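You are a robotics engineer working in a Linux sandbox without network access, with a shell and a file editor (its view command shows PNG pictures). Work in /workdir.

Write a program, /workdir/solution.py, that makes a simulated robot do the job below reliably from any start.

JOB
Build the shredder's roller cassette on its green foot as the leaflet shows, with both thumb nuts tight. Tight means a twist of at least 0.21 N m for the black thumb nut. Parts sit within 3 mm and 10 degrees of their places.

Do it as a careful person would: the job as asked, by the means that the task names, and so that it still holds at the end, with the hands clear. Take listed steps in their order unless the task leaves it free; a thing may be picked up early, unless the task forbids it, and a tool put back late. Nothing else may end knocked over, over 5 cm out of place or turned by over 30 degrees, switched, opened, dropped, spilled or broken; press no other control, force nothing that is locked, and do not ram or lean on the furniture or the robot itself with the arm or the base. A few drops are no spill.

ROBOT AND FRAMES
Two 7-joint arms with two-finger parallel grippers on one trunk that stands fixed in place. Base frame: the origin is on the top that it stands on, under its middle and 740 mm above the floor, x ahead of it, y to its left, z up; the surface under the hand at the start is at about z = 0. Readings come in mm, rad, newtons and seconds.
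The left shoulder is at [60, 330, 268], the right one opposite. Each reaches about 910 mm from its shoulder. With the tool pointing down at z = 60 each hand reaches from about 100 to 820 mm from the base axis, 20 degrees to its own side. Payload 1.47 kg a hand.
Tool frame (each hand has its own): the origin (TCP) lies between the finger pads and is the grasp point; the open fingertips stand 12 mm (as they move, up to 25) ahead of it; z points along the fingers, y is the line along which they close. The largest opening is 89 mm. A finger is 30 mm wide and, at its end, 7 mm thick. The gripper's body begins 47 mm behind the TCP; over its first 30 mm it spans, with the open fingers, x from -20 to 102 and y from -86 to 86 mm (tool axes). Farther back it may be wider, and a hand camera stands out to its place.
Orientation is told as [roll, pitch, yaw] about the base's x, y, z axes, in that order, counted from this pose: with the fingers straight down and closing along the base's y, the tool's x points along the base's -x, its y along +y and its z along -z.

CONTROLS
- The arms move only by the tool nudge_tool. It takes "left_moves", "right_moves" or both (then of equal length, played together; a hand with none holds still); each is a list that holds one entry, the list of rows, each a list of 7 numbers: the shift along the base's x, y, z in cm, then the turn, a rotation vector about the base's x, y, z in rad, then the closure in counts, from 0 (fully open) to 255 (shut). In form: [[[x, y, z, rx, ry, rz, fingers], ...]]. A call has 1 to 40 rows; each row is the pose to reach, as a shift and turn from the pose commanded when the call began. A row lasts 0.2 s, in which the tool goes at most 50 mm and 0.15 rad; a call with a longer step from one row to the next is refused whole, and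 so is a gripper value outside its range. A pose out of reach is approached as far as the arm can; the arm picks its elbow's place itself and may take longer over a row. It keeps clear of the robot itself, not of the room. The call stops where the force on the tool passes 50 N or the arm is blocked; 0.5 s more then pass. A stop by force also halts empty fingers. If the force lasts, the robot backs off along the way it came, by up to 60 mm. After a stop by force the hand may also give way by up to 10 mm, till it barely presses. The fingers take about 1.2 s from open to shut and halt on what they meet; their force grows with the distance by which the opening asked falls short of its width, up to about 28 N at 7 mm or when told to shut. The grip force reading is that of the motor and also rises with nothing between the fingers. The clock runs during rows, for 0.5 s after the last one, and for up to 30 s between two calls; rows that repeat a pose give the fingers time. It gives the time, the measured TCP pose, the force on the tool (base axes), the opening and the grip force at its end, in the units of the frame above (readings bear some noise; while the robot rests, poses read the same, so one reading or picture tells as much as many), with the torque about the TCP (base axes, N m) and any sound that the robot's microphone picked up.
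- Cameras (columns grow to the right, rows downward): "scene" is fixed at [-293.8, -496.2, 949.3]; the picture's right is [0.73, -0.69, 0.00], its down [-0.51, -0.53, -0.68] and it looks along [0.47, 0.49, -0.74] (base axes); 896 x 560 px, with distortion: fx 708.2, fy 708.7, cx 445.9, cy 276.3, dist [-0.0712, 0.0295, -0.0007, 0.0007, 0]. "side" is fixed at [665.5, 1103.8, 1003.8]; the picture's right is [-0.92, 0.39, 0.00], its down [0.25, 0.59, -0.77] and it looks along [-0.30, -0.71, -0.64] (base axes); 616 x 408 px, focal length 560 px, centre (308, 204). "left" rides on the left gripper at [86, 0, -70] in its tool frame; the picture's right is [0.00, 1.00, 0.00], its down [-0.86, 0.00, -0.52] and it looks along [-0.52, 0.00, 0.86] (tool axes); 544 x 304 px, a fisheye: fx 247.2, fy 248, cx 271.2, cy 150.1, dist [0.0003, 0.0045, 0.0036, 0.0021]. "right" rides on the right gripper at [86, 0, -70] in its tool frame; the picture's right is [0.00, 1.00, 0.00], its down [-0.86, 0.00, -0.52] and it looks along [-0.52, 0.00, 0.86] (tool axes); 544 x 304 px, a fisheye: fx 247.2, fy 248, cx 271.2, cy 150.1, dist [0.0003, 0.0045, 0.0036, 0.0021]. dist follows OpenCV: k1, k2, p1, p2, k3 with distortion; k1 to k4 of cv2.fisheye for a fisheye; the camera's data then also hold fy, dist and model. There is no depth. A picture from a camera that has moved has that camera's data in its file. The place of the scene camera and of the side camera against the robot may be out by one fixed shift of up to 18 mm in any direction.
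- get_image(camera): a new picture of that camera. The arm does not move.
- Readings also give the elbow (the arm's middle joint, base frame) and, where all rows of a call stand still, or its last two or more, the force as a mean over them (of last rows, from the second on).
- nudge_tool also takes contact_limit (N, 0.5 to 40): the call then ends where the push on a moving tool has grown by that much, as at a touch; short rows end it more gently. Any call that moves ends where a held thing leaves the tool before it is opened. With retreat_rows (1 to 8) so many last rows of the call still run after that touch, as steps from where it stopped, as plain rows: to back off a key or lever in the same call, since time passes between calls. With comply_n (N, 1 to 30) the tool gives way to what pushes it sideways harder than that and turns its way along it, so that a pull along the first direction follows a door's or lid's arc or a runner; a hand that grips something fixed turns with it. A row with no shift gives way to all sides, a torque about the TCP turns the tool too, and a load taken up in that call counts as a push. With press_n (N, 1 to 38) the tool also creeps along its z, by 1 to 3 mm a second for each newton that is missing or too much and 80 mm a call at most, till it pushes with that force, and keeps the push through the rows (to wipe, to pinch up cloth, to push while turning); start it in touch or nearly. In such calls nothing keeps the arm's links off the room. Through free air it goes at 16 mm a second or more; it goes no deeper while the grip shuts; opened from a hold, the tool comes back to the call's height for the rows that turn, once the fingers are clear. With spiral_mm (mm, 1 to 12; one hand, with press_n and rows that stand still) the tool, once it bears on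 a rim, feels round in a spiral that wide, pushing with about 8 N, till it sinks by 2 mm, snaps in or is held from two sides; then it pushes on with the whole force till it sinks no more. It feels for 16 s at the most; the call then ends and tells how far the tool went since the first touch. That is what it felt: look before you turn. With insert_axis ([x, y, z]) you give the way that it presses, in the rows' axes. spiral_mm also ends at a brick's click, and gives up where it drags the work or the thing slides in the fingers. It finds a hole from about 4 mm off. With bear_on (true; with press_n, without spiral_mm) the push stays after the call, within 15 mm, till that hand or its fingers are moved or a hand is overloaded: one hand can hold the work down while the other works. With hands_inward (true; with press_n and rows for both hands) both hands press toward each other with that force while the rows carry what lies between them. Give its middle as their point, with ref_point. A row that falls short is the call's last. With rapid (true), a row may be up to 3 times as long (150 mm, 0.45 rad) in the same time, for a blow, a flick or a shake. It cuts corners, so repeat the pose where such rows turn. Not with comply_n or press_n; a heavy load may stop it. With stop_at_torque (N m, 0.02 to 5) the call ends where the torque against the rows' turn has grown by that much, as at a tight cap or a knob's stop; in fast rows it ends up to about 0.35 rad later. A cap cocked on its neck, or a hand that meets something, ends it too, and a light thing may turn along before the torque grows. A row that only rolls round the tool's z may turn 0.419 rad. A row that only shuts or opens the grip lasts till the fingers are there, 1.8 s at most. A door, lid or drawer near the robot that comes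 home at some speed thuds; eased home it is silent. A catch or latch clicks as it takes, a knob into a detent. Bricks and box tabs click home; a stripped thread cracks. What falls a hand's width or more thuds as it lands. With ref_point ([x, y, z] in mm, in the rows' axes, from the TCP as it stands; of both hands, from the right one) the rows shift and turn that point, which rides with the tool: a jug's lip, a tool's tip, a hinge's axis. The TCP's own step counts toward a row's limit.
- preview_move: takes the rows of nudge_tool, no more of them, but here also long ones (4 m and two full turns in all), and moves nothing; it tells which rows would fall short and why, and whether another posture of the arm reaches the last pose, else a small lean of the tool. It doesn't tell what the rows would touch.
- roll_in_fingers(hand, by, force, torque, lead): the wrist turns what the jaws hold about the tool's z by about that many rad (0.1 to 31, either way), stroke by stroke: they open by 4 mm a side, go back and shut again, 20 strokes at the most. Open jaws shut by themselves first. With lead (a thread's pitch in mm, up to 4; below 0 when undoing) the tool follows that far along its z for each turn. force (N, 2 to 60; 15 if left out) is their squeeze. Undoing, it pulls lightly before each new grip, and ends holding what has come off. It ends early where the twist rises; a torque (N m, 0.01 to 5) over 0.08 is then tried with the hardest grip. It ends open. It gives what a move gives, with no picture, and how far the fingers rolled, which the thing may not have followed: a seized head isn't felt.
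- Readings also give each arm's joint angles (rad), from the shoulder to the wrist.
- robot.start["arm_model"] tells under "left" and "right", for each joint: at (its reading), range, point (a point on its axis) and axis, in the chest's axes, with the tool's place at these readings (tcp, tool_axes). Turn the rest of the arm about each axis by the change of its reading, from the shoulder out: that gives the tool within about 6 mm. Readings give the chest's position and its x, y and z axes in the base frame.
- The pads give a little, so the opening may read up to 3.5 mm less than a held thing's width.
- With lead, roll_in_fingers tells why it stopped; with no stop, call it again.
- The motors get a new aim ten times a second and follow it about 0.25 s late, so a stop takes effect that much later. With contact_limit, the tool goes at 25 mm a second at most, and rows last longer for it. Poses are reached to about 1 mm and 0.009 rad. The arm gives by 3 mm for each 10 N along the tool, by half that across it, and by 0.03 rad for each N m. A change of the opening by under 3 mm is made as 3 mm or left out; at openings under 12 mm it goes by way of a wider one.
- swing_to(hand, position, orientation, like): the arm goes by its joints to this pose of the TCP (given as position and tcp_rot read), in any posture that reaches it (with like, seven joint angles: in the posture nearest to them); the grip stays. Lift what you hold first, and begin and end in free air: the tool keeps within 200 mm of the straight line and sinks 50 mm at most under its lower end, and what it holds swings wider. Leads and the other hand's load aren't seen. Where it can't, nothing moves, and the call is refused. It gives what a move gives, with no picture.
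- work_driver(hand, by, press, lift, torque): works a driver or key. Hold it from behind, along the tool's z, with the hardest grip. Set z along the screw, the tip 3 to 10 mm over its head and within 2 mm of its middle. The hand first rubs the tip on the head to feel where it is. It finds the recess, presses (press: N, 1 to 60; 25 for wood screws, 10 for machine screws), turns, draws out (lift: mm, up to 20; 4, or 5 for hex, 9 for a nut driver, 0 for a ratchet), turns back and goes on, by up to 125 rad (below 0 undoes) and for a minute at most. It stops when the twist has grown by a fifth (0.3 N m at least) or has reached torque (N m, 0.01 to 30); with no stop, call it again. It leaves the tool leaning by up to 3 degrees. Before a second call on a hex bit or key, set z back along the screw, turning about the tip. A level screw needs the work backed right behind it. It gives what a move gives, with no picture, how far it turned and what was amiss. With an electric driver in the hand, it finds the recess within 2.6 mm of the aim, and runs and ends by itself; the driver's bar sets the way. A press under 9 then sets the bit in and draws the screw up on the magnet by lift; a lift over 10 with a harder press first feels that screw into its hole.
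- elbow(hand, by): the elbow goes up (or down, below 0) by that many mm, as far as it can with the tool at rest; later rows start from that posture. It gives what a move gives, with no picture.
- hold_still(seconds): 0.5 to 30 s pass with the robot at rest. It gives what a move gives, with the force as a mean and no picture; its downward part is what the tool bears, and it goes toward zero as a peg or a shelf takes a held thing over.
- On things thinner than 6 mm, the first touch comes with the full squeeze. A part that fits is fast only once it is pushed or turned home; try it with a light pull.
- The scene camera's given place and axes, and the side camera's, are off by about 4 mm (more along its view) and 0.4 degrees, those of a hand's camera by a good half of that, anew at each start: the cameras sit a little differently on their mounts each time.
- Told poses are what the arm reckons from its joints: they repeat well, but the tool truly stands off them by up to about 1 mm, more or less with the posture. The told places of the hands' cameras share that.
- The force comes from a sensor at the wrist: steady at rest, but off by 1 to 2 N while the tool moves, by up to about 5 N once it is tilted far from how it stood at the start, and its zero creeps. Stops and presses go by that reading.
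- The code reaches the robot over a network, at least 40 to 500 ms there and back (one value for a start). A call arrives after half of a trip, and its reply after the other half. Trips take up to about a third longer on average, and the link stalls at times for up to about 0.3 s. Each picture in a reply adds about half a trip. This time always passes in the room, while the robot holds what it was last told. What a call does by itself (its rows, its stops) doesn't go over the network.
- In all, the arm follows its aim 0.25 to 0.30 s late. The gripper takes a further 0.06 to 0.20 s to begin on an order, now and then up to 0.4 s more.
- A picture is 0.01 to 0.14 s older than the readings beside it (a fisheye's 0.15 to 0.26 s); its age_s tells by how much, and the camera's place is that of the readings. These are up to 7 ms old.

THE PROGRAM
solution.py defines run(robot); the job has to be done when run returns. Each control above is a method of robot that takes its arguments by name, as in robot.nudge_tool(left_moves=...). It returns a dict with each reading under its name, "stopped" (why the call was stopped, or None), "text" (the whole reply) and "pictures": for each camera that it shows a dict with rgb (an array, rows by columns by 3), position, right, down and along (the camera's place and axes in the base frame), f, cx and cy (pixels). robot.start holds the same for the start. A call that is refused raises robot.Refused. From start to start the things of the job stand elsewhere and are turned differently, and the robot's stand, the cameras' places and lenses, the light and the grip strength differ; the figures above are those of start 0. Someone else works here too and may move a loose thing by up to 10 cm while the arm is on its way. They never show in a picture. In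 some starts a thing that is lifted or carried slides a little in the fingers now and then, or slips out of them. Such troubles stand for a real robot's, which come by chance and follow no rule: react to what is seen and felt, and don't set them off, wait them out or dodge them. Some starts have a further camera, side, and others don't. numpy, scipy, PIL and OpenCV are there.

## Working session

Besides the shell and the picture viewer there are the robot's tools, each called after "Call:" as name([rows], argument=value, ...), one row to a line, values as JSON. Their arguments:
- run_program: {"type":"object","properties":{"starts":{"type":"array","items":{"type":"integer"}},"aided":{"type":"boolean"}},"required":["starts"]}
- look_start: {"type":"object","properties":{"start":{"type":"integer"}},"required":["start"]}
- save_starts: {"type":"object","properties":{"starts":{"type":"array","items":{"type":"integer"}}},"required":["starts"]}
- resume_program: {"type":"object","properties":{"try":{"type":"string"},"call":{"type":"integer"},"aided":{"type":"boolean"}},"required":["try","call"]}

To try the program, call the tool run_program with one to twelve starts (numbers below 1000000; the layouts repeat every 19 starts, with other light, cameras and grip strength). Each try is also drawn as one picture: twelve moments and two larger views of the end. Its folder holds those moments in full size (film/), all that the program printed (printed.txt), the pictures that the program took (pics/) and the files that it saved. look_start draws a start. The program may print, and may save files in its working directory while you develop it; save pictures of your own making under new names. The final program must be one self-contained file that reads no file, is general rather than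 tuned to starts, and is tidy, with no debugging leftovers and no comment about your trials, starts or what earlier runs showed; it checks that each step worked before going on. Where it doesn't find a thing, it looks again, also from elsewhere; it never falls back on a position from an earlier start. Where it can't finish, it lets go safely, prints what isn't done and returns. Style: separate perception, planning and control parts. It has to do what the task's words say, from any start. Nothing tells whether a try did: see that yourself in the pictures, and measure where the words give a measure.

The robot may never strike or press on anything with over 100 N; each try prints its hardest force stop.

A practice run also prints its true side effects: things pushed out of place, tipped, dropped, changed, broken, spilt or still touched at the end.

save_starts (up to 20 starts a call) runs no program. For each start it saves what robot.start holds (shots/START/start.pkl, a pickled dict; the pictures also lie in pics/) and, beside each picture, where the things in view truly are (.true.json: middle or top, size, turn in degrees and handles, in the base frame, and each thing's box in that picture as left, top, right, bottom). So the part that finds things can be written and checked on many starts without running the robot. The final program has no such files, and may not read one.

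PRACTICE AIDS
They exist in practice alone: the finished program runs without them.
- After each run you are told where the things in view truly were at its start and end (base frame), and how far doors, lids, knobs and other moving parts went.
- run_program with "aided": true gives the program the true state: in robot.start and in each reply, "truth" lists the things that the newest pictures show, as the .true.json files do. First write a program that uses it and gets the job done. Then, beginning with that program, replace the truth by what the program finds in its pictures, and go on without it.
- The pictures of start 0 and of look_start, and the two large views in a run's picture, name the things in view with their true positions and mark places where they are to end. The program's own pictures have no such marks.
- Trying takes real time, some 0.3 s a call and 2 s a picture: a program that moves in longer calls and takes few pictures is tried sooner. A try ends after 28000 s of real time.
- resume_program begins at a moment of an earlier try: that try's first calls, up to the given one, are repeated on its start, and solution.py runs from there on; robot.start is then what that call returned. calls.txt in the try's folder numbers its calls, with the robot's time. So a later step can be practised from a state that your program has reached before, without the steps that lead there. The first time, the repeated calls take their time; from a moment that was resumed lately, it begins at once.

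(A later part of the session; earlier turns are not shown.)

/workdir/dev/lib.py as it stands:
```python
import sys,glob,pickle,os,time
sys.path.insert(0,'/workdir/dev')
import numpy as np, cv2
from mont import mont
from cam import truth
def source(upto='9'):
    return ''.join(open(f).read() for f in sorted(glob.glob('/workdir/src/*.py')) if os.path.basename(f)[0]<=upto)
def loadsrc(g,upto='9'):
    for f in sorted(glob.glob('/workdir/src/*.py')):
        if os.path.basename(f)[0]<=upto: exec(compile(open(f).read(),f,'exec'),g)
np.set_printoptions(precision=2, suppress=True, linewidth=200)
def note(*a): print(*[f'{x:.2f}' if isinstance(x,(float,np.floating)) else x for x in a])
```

```bash
cd /workdir; cat src/6_job.py
```

```text
# ================================================================== THE JOB

class Job:
    """Looks over the bench, then brings one part after the other to its seat."""

    def __init__(self, robot):
        self.link = Link(robot)
        self.arms = [Arm(self.link, side) for side in BASES]
        self.active = self.arms[0]
        self.bench = Bench()
        scene = Picture(robot.start["pictures"]["scene"])
        scene.sort_colours(scene.wood_tone())
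        self.bench.note_wood(scene, doubt=30)
        for arm in self.arms:
            self.bench.note_wood(arm.picture(robot.start["pictures"][arm.side]))

    # ---------------------------------------------------------------- getting about

    def other(self, arm):
        return self.arms[arm is self.arms[0]]

    def can_go(self, arm, way):
        return keeps_apart(way, self.other(arm)) and arm.can_follow(way)

    def go(self, arm, goal):
        way = route(Room(self.bench), arm, goal)
        if not keeps_apart(way, self.other(arm)):
            raise Mishap(f"the other arm is in the way of the {arm.side} hand")
        arm.travel(way)

    def try_going(self, arm, goal, margin=30):
        """Goes to a pose high above the bench unless that is out of reach or near a wall; tells which."""
        room = Room(self.bench)
        way = route(room, arm, goal)
        high = way[way[:, 2] > goal.z - 15]
        if room.clearance(high[len(high) // 3:], arm.shape) < margin or not self.can_go(arm, way):
            return False
        arm.travel(way)
        return True

    def carry(self, arm, ways):
        """Follows the first of these ways that the arm can."""
        for way in ways:
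            if self.can_go(arm, way):
                note("  carry", len(way), way[len(way) // 3, 2])  #D
                return arm.travel(way)
        raise Mishap(f"there is no way for the {arm.load.kind.name}")

    def park(self, arm):
        """Moves a hand as far to its own side as the room allows."""
        for bearing, radius in product(deg(np.arange(55, -45, -12)), (380, 290)):
            arm.parked = arm.parked or self.try_going(arm, arm.lookout(arm.sign * bearing, radius, 400, 0.1))
        note("  parked", arm.side, arm.parked, np.array(arm.pose[:2]))  #D

    def hand_over_to(self, arm):
        """Makes this arm the one at work, with the other one out of its way."""
        self.active.unflip()
        if not self.other(arm).parked:
            self.active = self.other(arm)
            self.park(self.active)
        self.active = arm

    # ---------------------------------------------------------------- looking

    def look(self, arm):
        picture = arm.look()
        self.bench.note_wood(picture)
        self.bench.note_parts(picture)
        return picture

    def survey(self, arm, radius):
        """Pictures of the bench from around this arm's base, outward first and then inward."""
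        for bearing, tilt in [*product((-20, 15, 50), [0.65]), *product((50, 15, -20, -55), [0.1]), (-55, 0.65)]:
            self.hand_over_to(arm)
            if self.try_going(arm, arm.lookout(arm.sign * deg(bearing), radius, 345, tilt)):
                yield self.look(arm)

    def nearest_arm(self, spot):
        """The arm that gets to a spot most easily, with the other one out of its way."""
        arm = min(self.arms, key=lambda arm: abs(apart(arm.base, spot) - 380) - 100 * (arm is self.active))
        self.hand_over_to(arm)
        return arm

    def look_around(self, spot):
        """Pictures that look down on a spot from both sides of it."""
        arm = self.nearest_arm(spot)
        bearing, radius = polar(arm.base, spot)
        for side in (-0.15, 0.15):
            for z, nearer in product((260, 345), (0, 70, 140)):
                if self.try_going(arm, arm.lookout(bearing + side, np.clip(radius, 290, 560) - nearer, z, 0.1)):
                    yield self.look(arm)
                    break

    def circle(self, arm, spot):
        """Close pictures of a spot with the wrist at several yaws."""
        bearing, radius = polar(arm.base, spot)
        above = arm.base + np.clip(radius, 220, 660) * heading(bearing)
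        return [arm.look() for twist in deg([60, 130, 200, 270])
                if self.try_going(arm, Pose(*above, CARRY_Z + 10, bearing + arm.sign * twist, 0), margin=10)]

    def examine(self, kind, spots):
        """Looks closely at one spot after the other until one shows a stray part; tells whether one did."""
        for spot in spots[:4]:
            pictures = self.circle(self.nearest_arm(spot), spot)
            if len(pictures) > 1 and self.bench.note_stray(pictures, kind, spot):
                note("  STRAY", kind.name, self.bench.loose[-1].place)  #D
                return True
        return False

    def track_down(self, kind, spot):
        """Finds a part that was missed, lost or let go near a spot, however it lies now."""
        spots = self.bench.suspects(list(self.look_around(spot)), kind)
        spots += [self.bench.foot] if apart(spot, self.bench.foot) < 220 else []
        self.examine(kind, sorted(spots, key=lambda near: apart(near, spot) + 150 * (near is self.bench.foot)))

    def gauge(self, arm):
        """Measures the foot, and this hand's camera against it, with the wrist at several yaws."""
        foot, pictures = self.bench.foot, []
        for twist in (200, 130, 60, 270):
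            self.go(arm, Pose(*foot[:2], CARRY_Z + 10, polar(arm.base, foot)[0] + arm.sign * deg(twist), 0))
            pictures.append(arm.look())
        arm.foot, arm.mount, agreement = calibrate(pictures, foot)
        note("gauge", arm.side, arm.foot[:2], np.degrees(arm.foot[3]), arm.mount, agreement)  #D
        if agreement < 0.5:
            raise Mishap("the foot could not be measured")
        self.bench.note_foot(arm.foot)
        for picture in pictures:
            self.bench.note_wood(picture.remounted(arm.mount))
            self.bench.note_parts(picture.remounted(arm.mount))

    def get_to_know(self):
        feet = []
        for arm in self.arms:
            for radius in (400, 320, 480):
                feet += [foot for foot in map(find_foot, self.survey(arm, radius)) if foot is not None]
                if feet:
                    break
            else:
                raise Mishap("the foot was not found")
            if self.bench.foot is None:
                self.bench.note_foot(min(feet, key=lambda foot: sum(apart(foot, other) for other in feet)))
            self.gauge(arm)
        for part in self.bench.loose:
            part.certain = part.sightings > 1
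        note("KNOWN", [(p.kind.name, *p.place[:2].round().astype(int).tolist(), p.sightings) for p in self.bench.loose])  #D

    def search_for(self, kind):
        """Looks over the bench again, each time from other places, until one more such part shows."""
        if self.examine(kind, [part.place for part in self.bench.parts(kind, certain=False) if part.sightings > 1]):
            return
        for radius, arm in product((380, 290, 490), (self.active, self.other(self.active))):
            if self.examine(kind, self.bench.suspects(list(self.survey(arm, radius)), kind)):
                return
        self.examine(kind, [self.bench.foot])

    # ---------------------------------------------------------------- taking a part

    def best_choice(self, kind):
        """A part of this kind and a grasp for it that its arm can really get to, or None. Strays come first."""
        rooms = [(part, Room(self.bench, without=part)) for part in self.bench.parts(kind)]
        for _ in range(12):
            failed = [pose for arm in self.arms for pose in arm.failed_grasps]
            options = [(grasp.cost + 1.5 * (arm is not self.active)
                        + (40 if part.flat else 20 * sum(apart(pose, part.place) < 40 for pose in failed)), part, grasp)
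                       for (part, room), arm in product(rooms, self.arms) if (grasp := best_grasp(room, arm, part))]
            if not options:
                break
            _, part, grasp = min(options, key=lambda option: option[0])
            self.hand_over_to(grasp.arm)
            if self.can_go(grasp.arm, [*route(Room(self.bench), grasp.arm, backed(grasp.pose, HOVER)), grasp.pose]):
                return part, grasp
            grasp.arm.failed_grasps.append(grasp.pose)
            note("  unreachable", grasp.arm.side, np.array(grasp.pose))  #D
        return None

    def choose(self, kind):
        """The best choice; failing that, after a search; and last, feeling into unseen ground like the leaflet."""
        choice = self.best_choice(kind)
        if choice is None:
            self.search_for(kind)
            choice = self.best_choice(kind)
        if choice is None:
            for part in self.bench.parts(kind):
                self.bench.note_low(kind, part.place, 70)
            choice = self.best_choice(kind)
        if choice is None:
            raise Mishap(f"no {kind.name} is in sight and in reach")
        return choice

    def close_in(self, part, grasp):
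        """Goes above a part and measures it there; gives the part and the grasp as they are now."""
        arm, kind = grasp.arm, part.kind
        arm.opening = grasp.opening
        for _ in range(3):
            self.go(arm, backed(grasp.pose, HOVER))
            if not part.flat:
                return part, grasp
            picture = self.look(arm)
            seen = [near for near in self.bench.parts(kind) if near.flat and apart(near.place, part.place) < 14]
            place = fit_on_bench(picture, kind, seen[0].place)[0] if seen else None
            if place is None:
                raise Mishap(f"the {kind.name} is no longer where it was")
            part, aimed = seen[0], grasp.pose
            part.place = place
            grasp = best_grasp(Room(self.bench, without=part), arm, part, like=aimed)
            if grasp is None:
                raise Mishap(f"there is no room around the {kind.name}")
            note("  closer", place, np.array(grasp.pose), grasp.opening, grasp.cost)  #D
            if apart(grasp.pose, aimed) < 12 and abs(grasp.pose.yaw - aimed.yaw) < 0.4:
                return part, grasp
        raise Mishap(f"the {kind.name} could not be measured")

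    def grip(self, grasp, kind, place):
        """Comes down on a part and grips it."""
        arm = grasp.arm
        arm.opening = grasp.opening
        arm.travel(line(arm.pose, backed(grasp.pose, 35)))
        arm.settle(backed(grasp.pose, 35))
        arm.feel_to(grasp.pose)
        if arm.pose.z > grasp.pose.z + 2.5:
            raise Mishap(f"the fingers did not get down to the {kind.name}")
        arm.fingers(kind.width - 10)
        note("  grip", arm.read("opening"), arm.read("gripper_force"), np.subtract(arm.pose, grasp.pose))  #D
        if not arm.holds(kind):
            raise Mishap(f"the fingers missed the {kind.name}")
        arm.load = Load(kind, arm.pose, place)
        arm.load.aside = 0

    def set_down(self, arm):
        """Puts the load on a free stretch of the bench, and gives the part as it should lie there."""
        self.carry(arm, ways_to_bench(Room(self.bench), arm))
        arm.feel_to(arm.pose._replace(z=-arm.load.rise - 3), 4)
        part = Part(arm.load.kind, arm.load.place(arm.pose) * (1, 1, 0, 1, 0, 0), 300, 2)
        self.bench.loose.append(part)
        arm.let_go(12)
        arm.travel(line(arm.pose, backed(arm.pose, 35)))
        return part

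    def take(self, kind):
        """Gets a part of this kind squarely into a hand, by way of a free spot if it lies awkwardly."""
        for _ in range(6):
            part, grasp = self.choose(kind)
            try:
                part, grasp = self.close_in(part, grasp)
                self.grip(grasp, kind, part.place)
            except Mishap:
                grasp.arm.failed_grasps.append(grasp.pose)
                self.bench.doubt(kind, part.place)
                raise
            self.bench.loose.remove(part)
            if grasp.down_at is None:
                return grasp.arm
            if part.flat:
                self.set_down(grasp.arm).certain = True
            else:
                note("  righting", np.array(grasp.pose), grasp.down_at, grasp.cost)  #D
                grasp.arm.load.carry_at(grasp.down_at)
                self.track_down(kind, self.set_down(grasp.arm).place)
        raise Mishap(f"the {kind.name} could not be taken squarely")

    # ---------------------------------------------------------------- seating a part

    def measure_load(self, arm):
        """Measures where the load sits in the fingers; gives the height of its underside."""
        kind, pose = arm.load.kind, arm.pose
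        place = fit_in_hand(arm.look(), kind, arm.load.place(pose), pose.yaw) if arm.holds(kind) else None
        if place is None:
            raise Mishap(f"the {kind.name} is no longer in the hand as it was")
        arm.load = Load(kind, pose, place)
        return place[2]

    def thread_on(self, arm, seat):
        """Carries the load to its pins and threads it on."""
        top = POST_TOP if seat.kind.length or seat.kind is NUT else SHAFT_TOP
        self.carry(arm, ways_to_pins(Room(self.bench), arm, pose_over(arm, seat, POST_TOP + 12)))
        for _ in range(3):
            self.measure_load(arm)
            arm.settle(pose_over(arm, seat, POST_TOP + 5))
            if not arm.feel_to(pose_over(arm, seat, top - 9), TOUCH / 2, slow_at=[top - arm.load.rise]):
                return
            note("  at top", arm.underside)  #D
            if arm.underside > top - 5:
                arm.feel_for_hole()
            if arm.underside < top - 16 or arm.underside < top - 4 and self.measure_load(arm) < top - 4:
                return
            arm.travel(line(arm.pose, pose_over(arm, seat, POST_TOP + 12)))
        raise Mishap(f"the {seat.kind.name} does not go onto its pins")

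    def lead_down(self, arm, seat):
        """Takes the load down its pins as far as the hand can go. The cover would jam if let go early."""
        goal = arm.pose._replace(z=max(seat.z + 1 - arm.load.rise, LOWEST_OVER_PINS))
        if arm.pose.z > goal.z and arm.feel_to(goal, slow_at=[HEXAGON_TOP - arm.load.rise]) and seat.kind is COVER:
            arm.feel_for_hole()
        note("  lowered", arm.underside, np.subtract(arm.pose, goal))  #D

    def inspect(self, arm, seat):
        """The place of a part in this seat or above it, or None. Unless it plainly sits there, more views decide."""
        home = seat_place(arm.foot, seat)
        yaw = arm.foot[3] + np.pi if seat.kind.length else arm.seat_yaw
        self.go(arm, arm.wound(Pose(*home[:2], CARRY_Z + 10, yaw, 0)))
        pictures = [self.look(arm)]
        place, agreement = fit_on_pins(pictures, arm.foot, seat)
        if agreement < PLAIN or place[2] > seat.z + SEATED:
            place, agreement = fit_on_pins(pictures + self.circle(arm, home), arm.foot, seat)
        return place if agreement > 0.5 else None

    def grip_on_pins(self, arm, seat, place):
        pose = grasp_pose(seat.kind, place, arm.seat_yaw)
        self.grip(Grasp(arm, pose, round(seat.kind.width + 12), None, 0), seat.kind, place)

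    def touch(self, poses_for, opening, limit, part=None):
        """Brings the fingertips of either hand down on the work at one of several poses; gives that arm."""
        room = Room(self.bench, without=part)
        options = [(arm.strain(pose) + 1.5 * (arm is not self.active), arm, pose) for arm in self.arms
                   for pose in poses_for(arm) if room.clearance([pose], hand_points(opening)) > 0]
        for _, arm, pose in sorted(options, key=lambda option: option[0]):
            self.hand_over_to(arm)
            above = pose._replace(z=pose.z + 28)
            if self.can_go(arm, [*route(room, arm, above), pose]):
                arm.opening = opening
                with arm.attempt(pose):
                    self.go(arm, above)
                    arm.settle(above)
                    arm.feel_to(pose, limit)
                note("  touched", arm.side, np.array(pose), np.subtract(arm.pose, pose), arm.read("contact_force"))  #D
                return arm
        raise Mishap("the part that hangs on the pins cannot be reached")

    def graze(self, part, side):
        """Turns a round part on its shaft, as far as its play goes, by a light push on its rim; gives the arm."""
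        arm = self.touch(partial(grazing_poses, part=part, side=side), 0, TOUCH, part)
        inward = np.r_[arm.foot[:2] - part.place[:2], 0, 0, 0] / SHAFT_Y
        start = arm.pose  #D
        arm.feel_to(Pose(*arm.pose + 19 * inward), TOUCH, slow_at=[arm.pose.z])
        note("  grazed", apart(arm.pose, start), arm.read("contact_force"))  #D
        arm.travel(line(arm.pose, arm.pose - 2 * inward))
        return arm

    def help_down(self, seat, place, turn):
        """Helps a part that hangs above its seat.

        A bar has jammed askew and is pressed level. A round part is gripped and turned or felt into
        place; too far down for that, it is grazed. A gear on its mate's teeth drops as the mate turns.
        """
        arm = self.active
        if seat.kind.length:
            arm = self.touch(partial(pressing_poses, seat=seat, place=place), ASTRIDE, 2 * TOUCH)
        elif grasp_pose(seat.kind, place, 0).z < LOWEST_OVER_PINS:
            on_mate = seat.kind is GEAR and self.bench.built and abs(place[2] - seat.z - GEAR.height) < SEATED
            arm = self.graze(self.bench.built[0] if on_mate else Part(seat.kind, place), turn)
        else:
            self.grip_on_pins(arm, seat, place)
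            return arm.twist(turn, 0.05) if seat.kind.hexagon else arm.feel_for_hole()
        arm.travel(line(arm.pose, raised(arm.pose, CARRY_Z)))
        arm.opening = FULL_OPENING

    def work_down(self, seat):
        """Lets the load down, and helps it on for as long as it is seen to hang above its seat."""
        for turn in deg([7, -14, 21, -28, 35, -42, 50, -25]):
            arm = self.active
            if arm.load:
                self.lead_down(arm, seat)
                arm.let_go(8)
            place = self.inspect(arm, seat)
            if place is None:
                raise Mishap(f"the {seat.kind.name} is not on its pins")
            if place[2] < seat.z + SEATED:
                return
            note("HANGS", place[2] - seat.z)  #D
            self.help_down(seat, place, turn)
        raise Mishap(f"the {seat.kind.name} does not go down to its seat")

    def wind_back(self, arm, seat, angle):
        """Lets go of the nut, turns the wrist to this angle before the middle of its range and grips again."""
        stud = seat_place(arm.foot, seat)
        arm.let_go(10)
        goal = Pose(*stud[:2], max(arm.pose.z, seat.z + 4 + fingertip(NUT.width)), arm.middle_yaw(stud) + angle, 0)
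        arm.travel(line(arm.pose, arm.pose._replace(yaw=goal.yaw), turn_step=0.38))
        arm.settle(goal)
        unloaded = arm.read("torque")[2]
        arm.fingers(0)
        if not arm.holds(NUT):
            raise Mishap("the thumb nut left its stud")
        return unloaded

    def screw_down(self, arm, seat):
        """Runs the held nut down its stud, stroke by stroke, until it meets the end plate."""
        arm.fingers(0)
        for _ in range(16):
            home = arm.twist(arm.pose.yaw - arm.middle_yaw(arm.pose) + STROKE / 2, 0.2, press_n=3, stop_at_torque=0.1)
            note("  stroke", home, arm.pose.z)  #D
            if home:
                return
            self.wind_back(arm, seat, STROKE / 2)
        raise Mishap("the thumb nut does not run down")

    def tighten(self, arm, seat):
        """Turns the nut on slowly until the wrist feels the twist. It aims high, and lower if the pads slip."""
        for aim in TIGHT + np.array([0.09, 0.06, 0.04, 0.04, 0.03, 0.03, 0.02, 0.02, 0.01, 0.01]):
            unloaded = self.wind_back(arm, seat, 1)
            reached = arm.twist(1.9, 0.05, stop_at_torque=max(0.05, float(aim + unloaded - arm.read("torque")[2])))
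            note("  twist", aim, reached, unloaded, arm.read("gripper_force"))  #D
            if reached:
                break
        arm.let_go(10)
        place = self.inspect(arm, seat)
        if not reached or place is None or place[2] > seat.z + SEATED:
            raise Mishap("the thumb nut is not tight on the end plate")
        print(f"A thumb nut is tightened to {aim:.2f} N m.")

    # ---------------------------------------------------------------- the whole

    def come_clear(self, arm):
        """Lifts the hand clear. What it holds stays on the pins if it is on them, or else goes on the bench."""
        if arm.load and arm.holds(arm.load.kind):
            if not self.bench.is_taken(np.array(arm.pose)):
                self.set_down(arm)
            elif arm.underside > SHAFT_TOP - 2:
                arm.travel(line(arm.pose, raised(arm.pose, POST_TOP + 14 - arm.load.rise)))
                self.set_down(arm)
        arm.let_go(10)
        arm.travel(line(arm.pose, raised(arm.pose, CARRY_Z)))

    def take_stock(self, arm, seat):
        """After a mishap: looks at where it happened, and gives the place of a part on the seat's pins, if any."""
        spot = arm.pose
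        self.come_clear(arm)
        place = self.inspect(arm, seat) if apart(spot, arm.foot) < 150 else None
        if place is None:
            self.track_down(seat.kind, spot)
        return place

    def fill(self, seat):
        """Brings a part to this seat, again and again if need be, until it is seen to sit there."""
        for attempt in range(10):
            note("STEP", seat.kind.name, seat.y, seat.z, self.link.reading["time"])  #D
            try:
                place = self.take_stock(self.active, seat) if attempt else None
                if place is None:
                    self.thread_on(self.take(seat.kind), seat)
                elif seat.kind is NUT:
                    self.grip_on_pins(self.active, seat, place)
                if seat.kind is NUT:
                    self.screw_down(self.active, seat)
                    self.tighten(self.active, seat)
                else:
                    self.work_down(seat)
                self.bench.built.append(Part(seat.kind, seat_place(self.active.foot, seat)))
                return
            except Mishap as mishap:
                print(f"Trying again, as {mishap}.")
        raise Mishap(f"the {seat.kind.name} could not be seated")

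    def build(self):
        self.get_to_know()
        for seat in leaflet():
            self.fill(seat)

    def stand_down(self):
        """Leaves both hands empty and clear of the work."""
        for step in (self.come_clear, self.park):
            try:
                step(self.active)
            except Mishap as mishap:
                print(f"The {self.active.side} hand may not be clear, as {mishap}.")


def run(robot):
    job = Job(robot)
    try:
        job.build()
        print("The cassette is built and both thumb nuts are tight.")
    except Mishap as mishap:
        missing = [seat.kind.name for seat in leaflet()[len(job.bench.built):]]
        print(f"Not done, as {mishap}. Still to be fitted: {', '.join(missing)}.")
    job.stand_down()
```

```bash
cd /workdir/dev; cat v23.py; cat v24.py; cat x_gears.py; python3 v23.py 038_start{3,12}; python3 v24.py 038_start{9,2,3,12,7,11} 2>&1 | cut -c1-400 | head -80
```

```text
# gear story: truth (z,yaw,tilt), touches, rubs
import sys,re
for run in sys.argv[1:]:
    out=[];last=None;on=False
    for l in open(f'/workdir/runs/{run}/log.txt'):
        l=l.strip(); v=[float(x) for x in re.findall(r'-?\d+\.?\d*',l)]
        if l.startswith('truth cream') and 15<v[2]<100:
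            s='g(z%d y%d t%d)'%tuple(v[2:5])
            if s!=last: out.append(s)
            last=s
        elif l.startswith('touched'): out.append('T%s[%d,%d,%.0f] dz%.1f'%(l.split()[1][0],v[0],v[1],v[2],v[7]))
        elif l.startswith('grazed'): out.append('G %.1f F%s'%(v[0],v[1:4]))
        elif l.startswith(('FORCED','HANGS')): out.append(l)
    print(run,' '.join(out))
from lib import *
for run in sys.argv[1:]:
    d=pickle.load(open(f'/workdir/runs/{run}/shots.pkl','rb')); last=None; out=[]
    for i,s in enumerate(d['shots']):
        g=sorted([(t['centre'][1],t['centre'][2],t['yaw'],t['tilt']) for t in s['truth'] or [] if 'cream' in t['name'] and 15<t['centre'][2]<60],reverse=True)
        g=' '.join('z%d y%d t%d'%x[1:] for x in g)
        if g!=last and g: out.append(f'#{i} {g}')
        last=g
    print(run,' | '.join(out))
_leaflet = leaflet
def leaflet(): return _leaflet()[:2]
_fill = Job.fill
def _f(self, seat):
    _fill(self, seat)
    if len(self.bench.built) == 1:
        s = 1 if int(self.link.reading['time'] * 10) % 2 else -1
        arm = self.graze(self.bench.built[0], s)
        arm.travel(line(arm.pose, raised(arm.pose, CARRY_Z))); arm.opening = FULL_OPENING
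        note('FORCED', s); self.inspect(arm, seat)
Job.fill = _f
_graze = Job.graze; _n = []
def _g(self, part, side):
    _n.append(1)
    if len(_n) > 8: raise RuntimeError('enough')
    return _graze(self, part, side)
Job.graze = _g
038_start3 g(z24 y90 t0) Tl[367,102,45] dz0.5 G 13.8 F[0.7, 2.1, 0.3] FORCED 1 g(z24 y87 t0) g(z35 y-140 t3) HANGS 11.07 Tl[367,102,45] dz-0.1 G 13.3 F[0.6, 2.2, 0.1] HANGS 11.12 Tl[293,102,45] dz0.2 G 12.3 F[-2.1, 2.2, 2.5] g(z24 y-142 t0)
038_start12 g(z24 y-31 t0) Tl[292,102,45] dz0.1 G 13.1 F[0.0, 1.5, 0.1] FORCED -1 g(z24 y-25 t0) g(z35 y100 t3) HANGS 11.06 Tl[367,102,45] dz-0.2 G 13.2 F[0.6, 1.7, 0.3] g(z24 y103 t0)
038_start9 #26 z24 y90 t0 | #27 z24 y94 t0 | #30 z24 y91 t0 z24 y-139 t0
038_start2 #25 z24 y151 t0 | #26 z24 y150 t0 | #30 z24 y149 t0 z24 y161 t0
038_start3 #26 z24 y90 t0 | #27 z24 y87 t0 | #30 z24 y87 t0 z35 y-140 t3 | #35 z24 y86 t0 z35 y-140 t3 | #40 z24 y90 t0 z24 y-142 t0
038_start12 #26 z24 y-31 t0 | #27 z24 y-25 t0 | #35 z24 y-25 t0 z35 y100 t3 | #40 z24 y-30 t0 z24 y103 t0
038_start7 #21 z24 y44 t0 | #22 z24 y43 t0 | #25 z24 y44 t0 z24 y55 t0
038_start11 #24 z24 y90 t0 | #25 z24 y92 t0 | #29 z24 y92 t0 z24 y40 t0
```

```bash
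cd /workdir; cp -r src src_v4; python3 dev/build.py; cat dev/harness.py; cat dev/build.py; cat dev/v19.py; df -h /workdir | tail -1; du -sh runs
```

```text
1828 lines


# ------------------------------------------------------------------ development only
import pickle, time as _time, traceback
np.set_printoptions(precision=2, suppress=True, linewidth=200)
_LOG = []
def note(*a):
    _LOG.append(' '.join(f'{x:.2f}' if isinstance(x, (float, np.floating)) else str(x) for x in a))
    with open('log.txt', 'a') as f: f.write(_LOG[-1] + '\n')
class _Spy:
    def __init__(s, r):
        s.r = r; s.start = r.start; s.Refused = r.Refused; s.last = r.start; s.shots = []; s.n = 0; s.calls = []
    def __getattr__(s, name):
        def call(**k):
            s.n += 1
            out = getattr(s.r, name)(**k)
            if name == 'get_image':
                c = k['camera']
                s.shots.append(dict(side=c, pic=out['pictures'][c], reading={a: b for a, b in s.last.items() if a.startswith(c + '_') or a == 'time'}, truth=out.get('truth')))
                note('    pic', len(s.shots) - 1, c, 'call', s.n)
                if out.get('truth') and c + '_position' in s.last:
                    p = np.array(s.last[c + '_position'])
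                    near = sorted((t for t in out['truth'] if np.hypot(*(p[:2] - t['centre'][:2])) < 16), key=lambda t: -t['centre'][2])[:1]
                    for t in near: note('    truth', t['name'], t['centre'], t['yaw'], t['tilt'], 'tcp', p)
            elif name == 'preview_move':
                if 'would fall short' in out['text']: note('    preview', out['text'][:260].replace('\n', ' '))
            else:
                s.last = out
                s.calls.append({a: b for a, b in out.items() if a not in ('pictures', 'truth', 'text')})
                if out['stopped']: note('    stop', s.n, out['stopped'])
                for l in out['text'].split('\n'):
                    if 'sound' in l or 'heard' in l: note('    sound', s.n, l[:100])
            return out
        return call
_run = run
def run(robot):
    spy = _Spy(robot); t0 = _time.time(); c0 = _time.process_time()
    global print
    _print = print
    def print(*a): _print(*a); note('PRINT', *a)
    try: _run(spy)
    except Exception: print(traceback.format_exc()[-1200:])
    finally:
        print('sim %.0f s, real %.0f s, cpu %.0f s, %d calls, %d pics' % (spy.last['time'], _time.time() - t0, _time.process_time() - c0, spy.n, len(spy.shots)))
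        pickle.dump(dict(shots=spy.shots, start=robot.start, calls=spy.calls), open('shots.pkl', 'wb'))
import sys,glob,re
s=''.join(open(f).read() for f in sorted(glob.glob('/workdir/src/*.py')))
if 'final' in sys.argv: s=''.join(l for l in s.splitlines(True) if not l.rstrip().endswith('#D'))
else:
    for f in sys.argv[1:]: s+='\n'+open(f).read()
    s+=open('/workdir/dev/harness.py').read()
compile(s,'s','exec'); open('/workdir/solution.py','w').write(s); print(s.count('\n'),'lines')
# compact story of a run's recoveries
import sys,re
for run in sys.argv[1].split(','):
    out=[]; lo=float(sys.argv[2]) if len(sys.argv)>2 else 0; hi=float(sys.argv[3]) if len(sys.argv)>3 else 1e9; on=False
    for l in open(f'/workdir/runs/{run}/log.txt'):
        l=l.strip(); w=l.split()
        if not w: continue
        num=lambda s:[float(x) for x in re.findall(r'-?\d+\.?\d*',s)]
        if w[0]=='STEP':
            on=lo<=float(w[-1])<=hi
            if on: out.append('\n'+' '.join(w[1:-3])+' @'+w[-1].split('.')[0])
        elif not on: continue
        elif w[0]=='DROP': out.append('DROP%s'%[int(x) for x in num(l)[-3:]])
        elif w[0]=='CASE': out.append('c'+w[1]+('' if w[2]=='True' else '-'))
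        elif w[0]=='stray': out.append('m'+w[-5])
        elif w[0]=='STRAY': v=num(l); out.append('(%d,%d,%d%s)'%(v[0],v[1],v[2],' flat' if not any(v[4:]) else ''))
        elif w[0]=='grip': out.append('g'+w[1])
        elif w[0]=='righting': v=num(l); out.append('R%.1f>%.1f/%d'%(v[4],v[5],v[6]))
        elif w[0]=='PRINT' and 'practice' not in l: out.append('!'+l[6:].replace('Trying again, as ','').replace('did not get where it was sent','NOGO')[:48])
        elif w[0] in('UNFLIP','HANGS','unreachable','rubbed','touched'): out.append(w[0][:6])
    print(run,' '.join(out))
/dev/vda        252G  5.1G   77G   7% /
3.6G	runs
```

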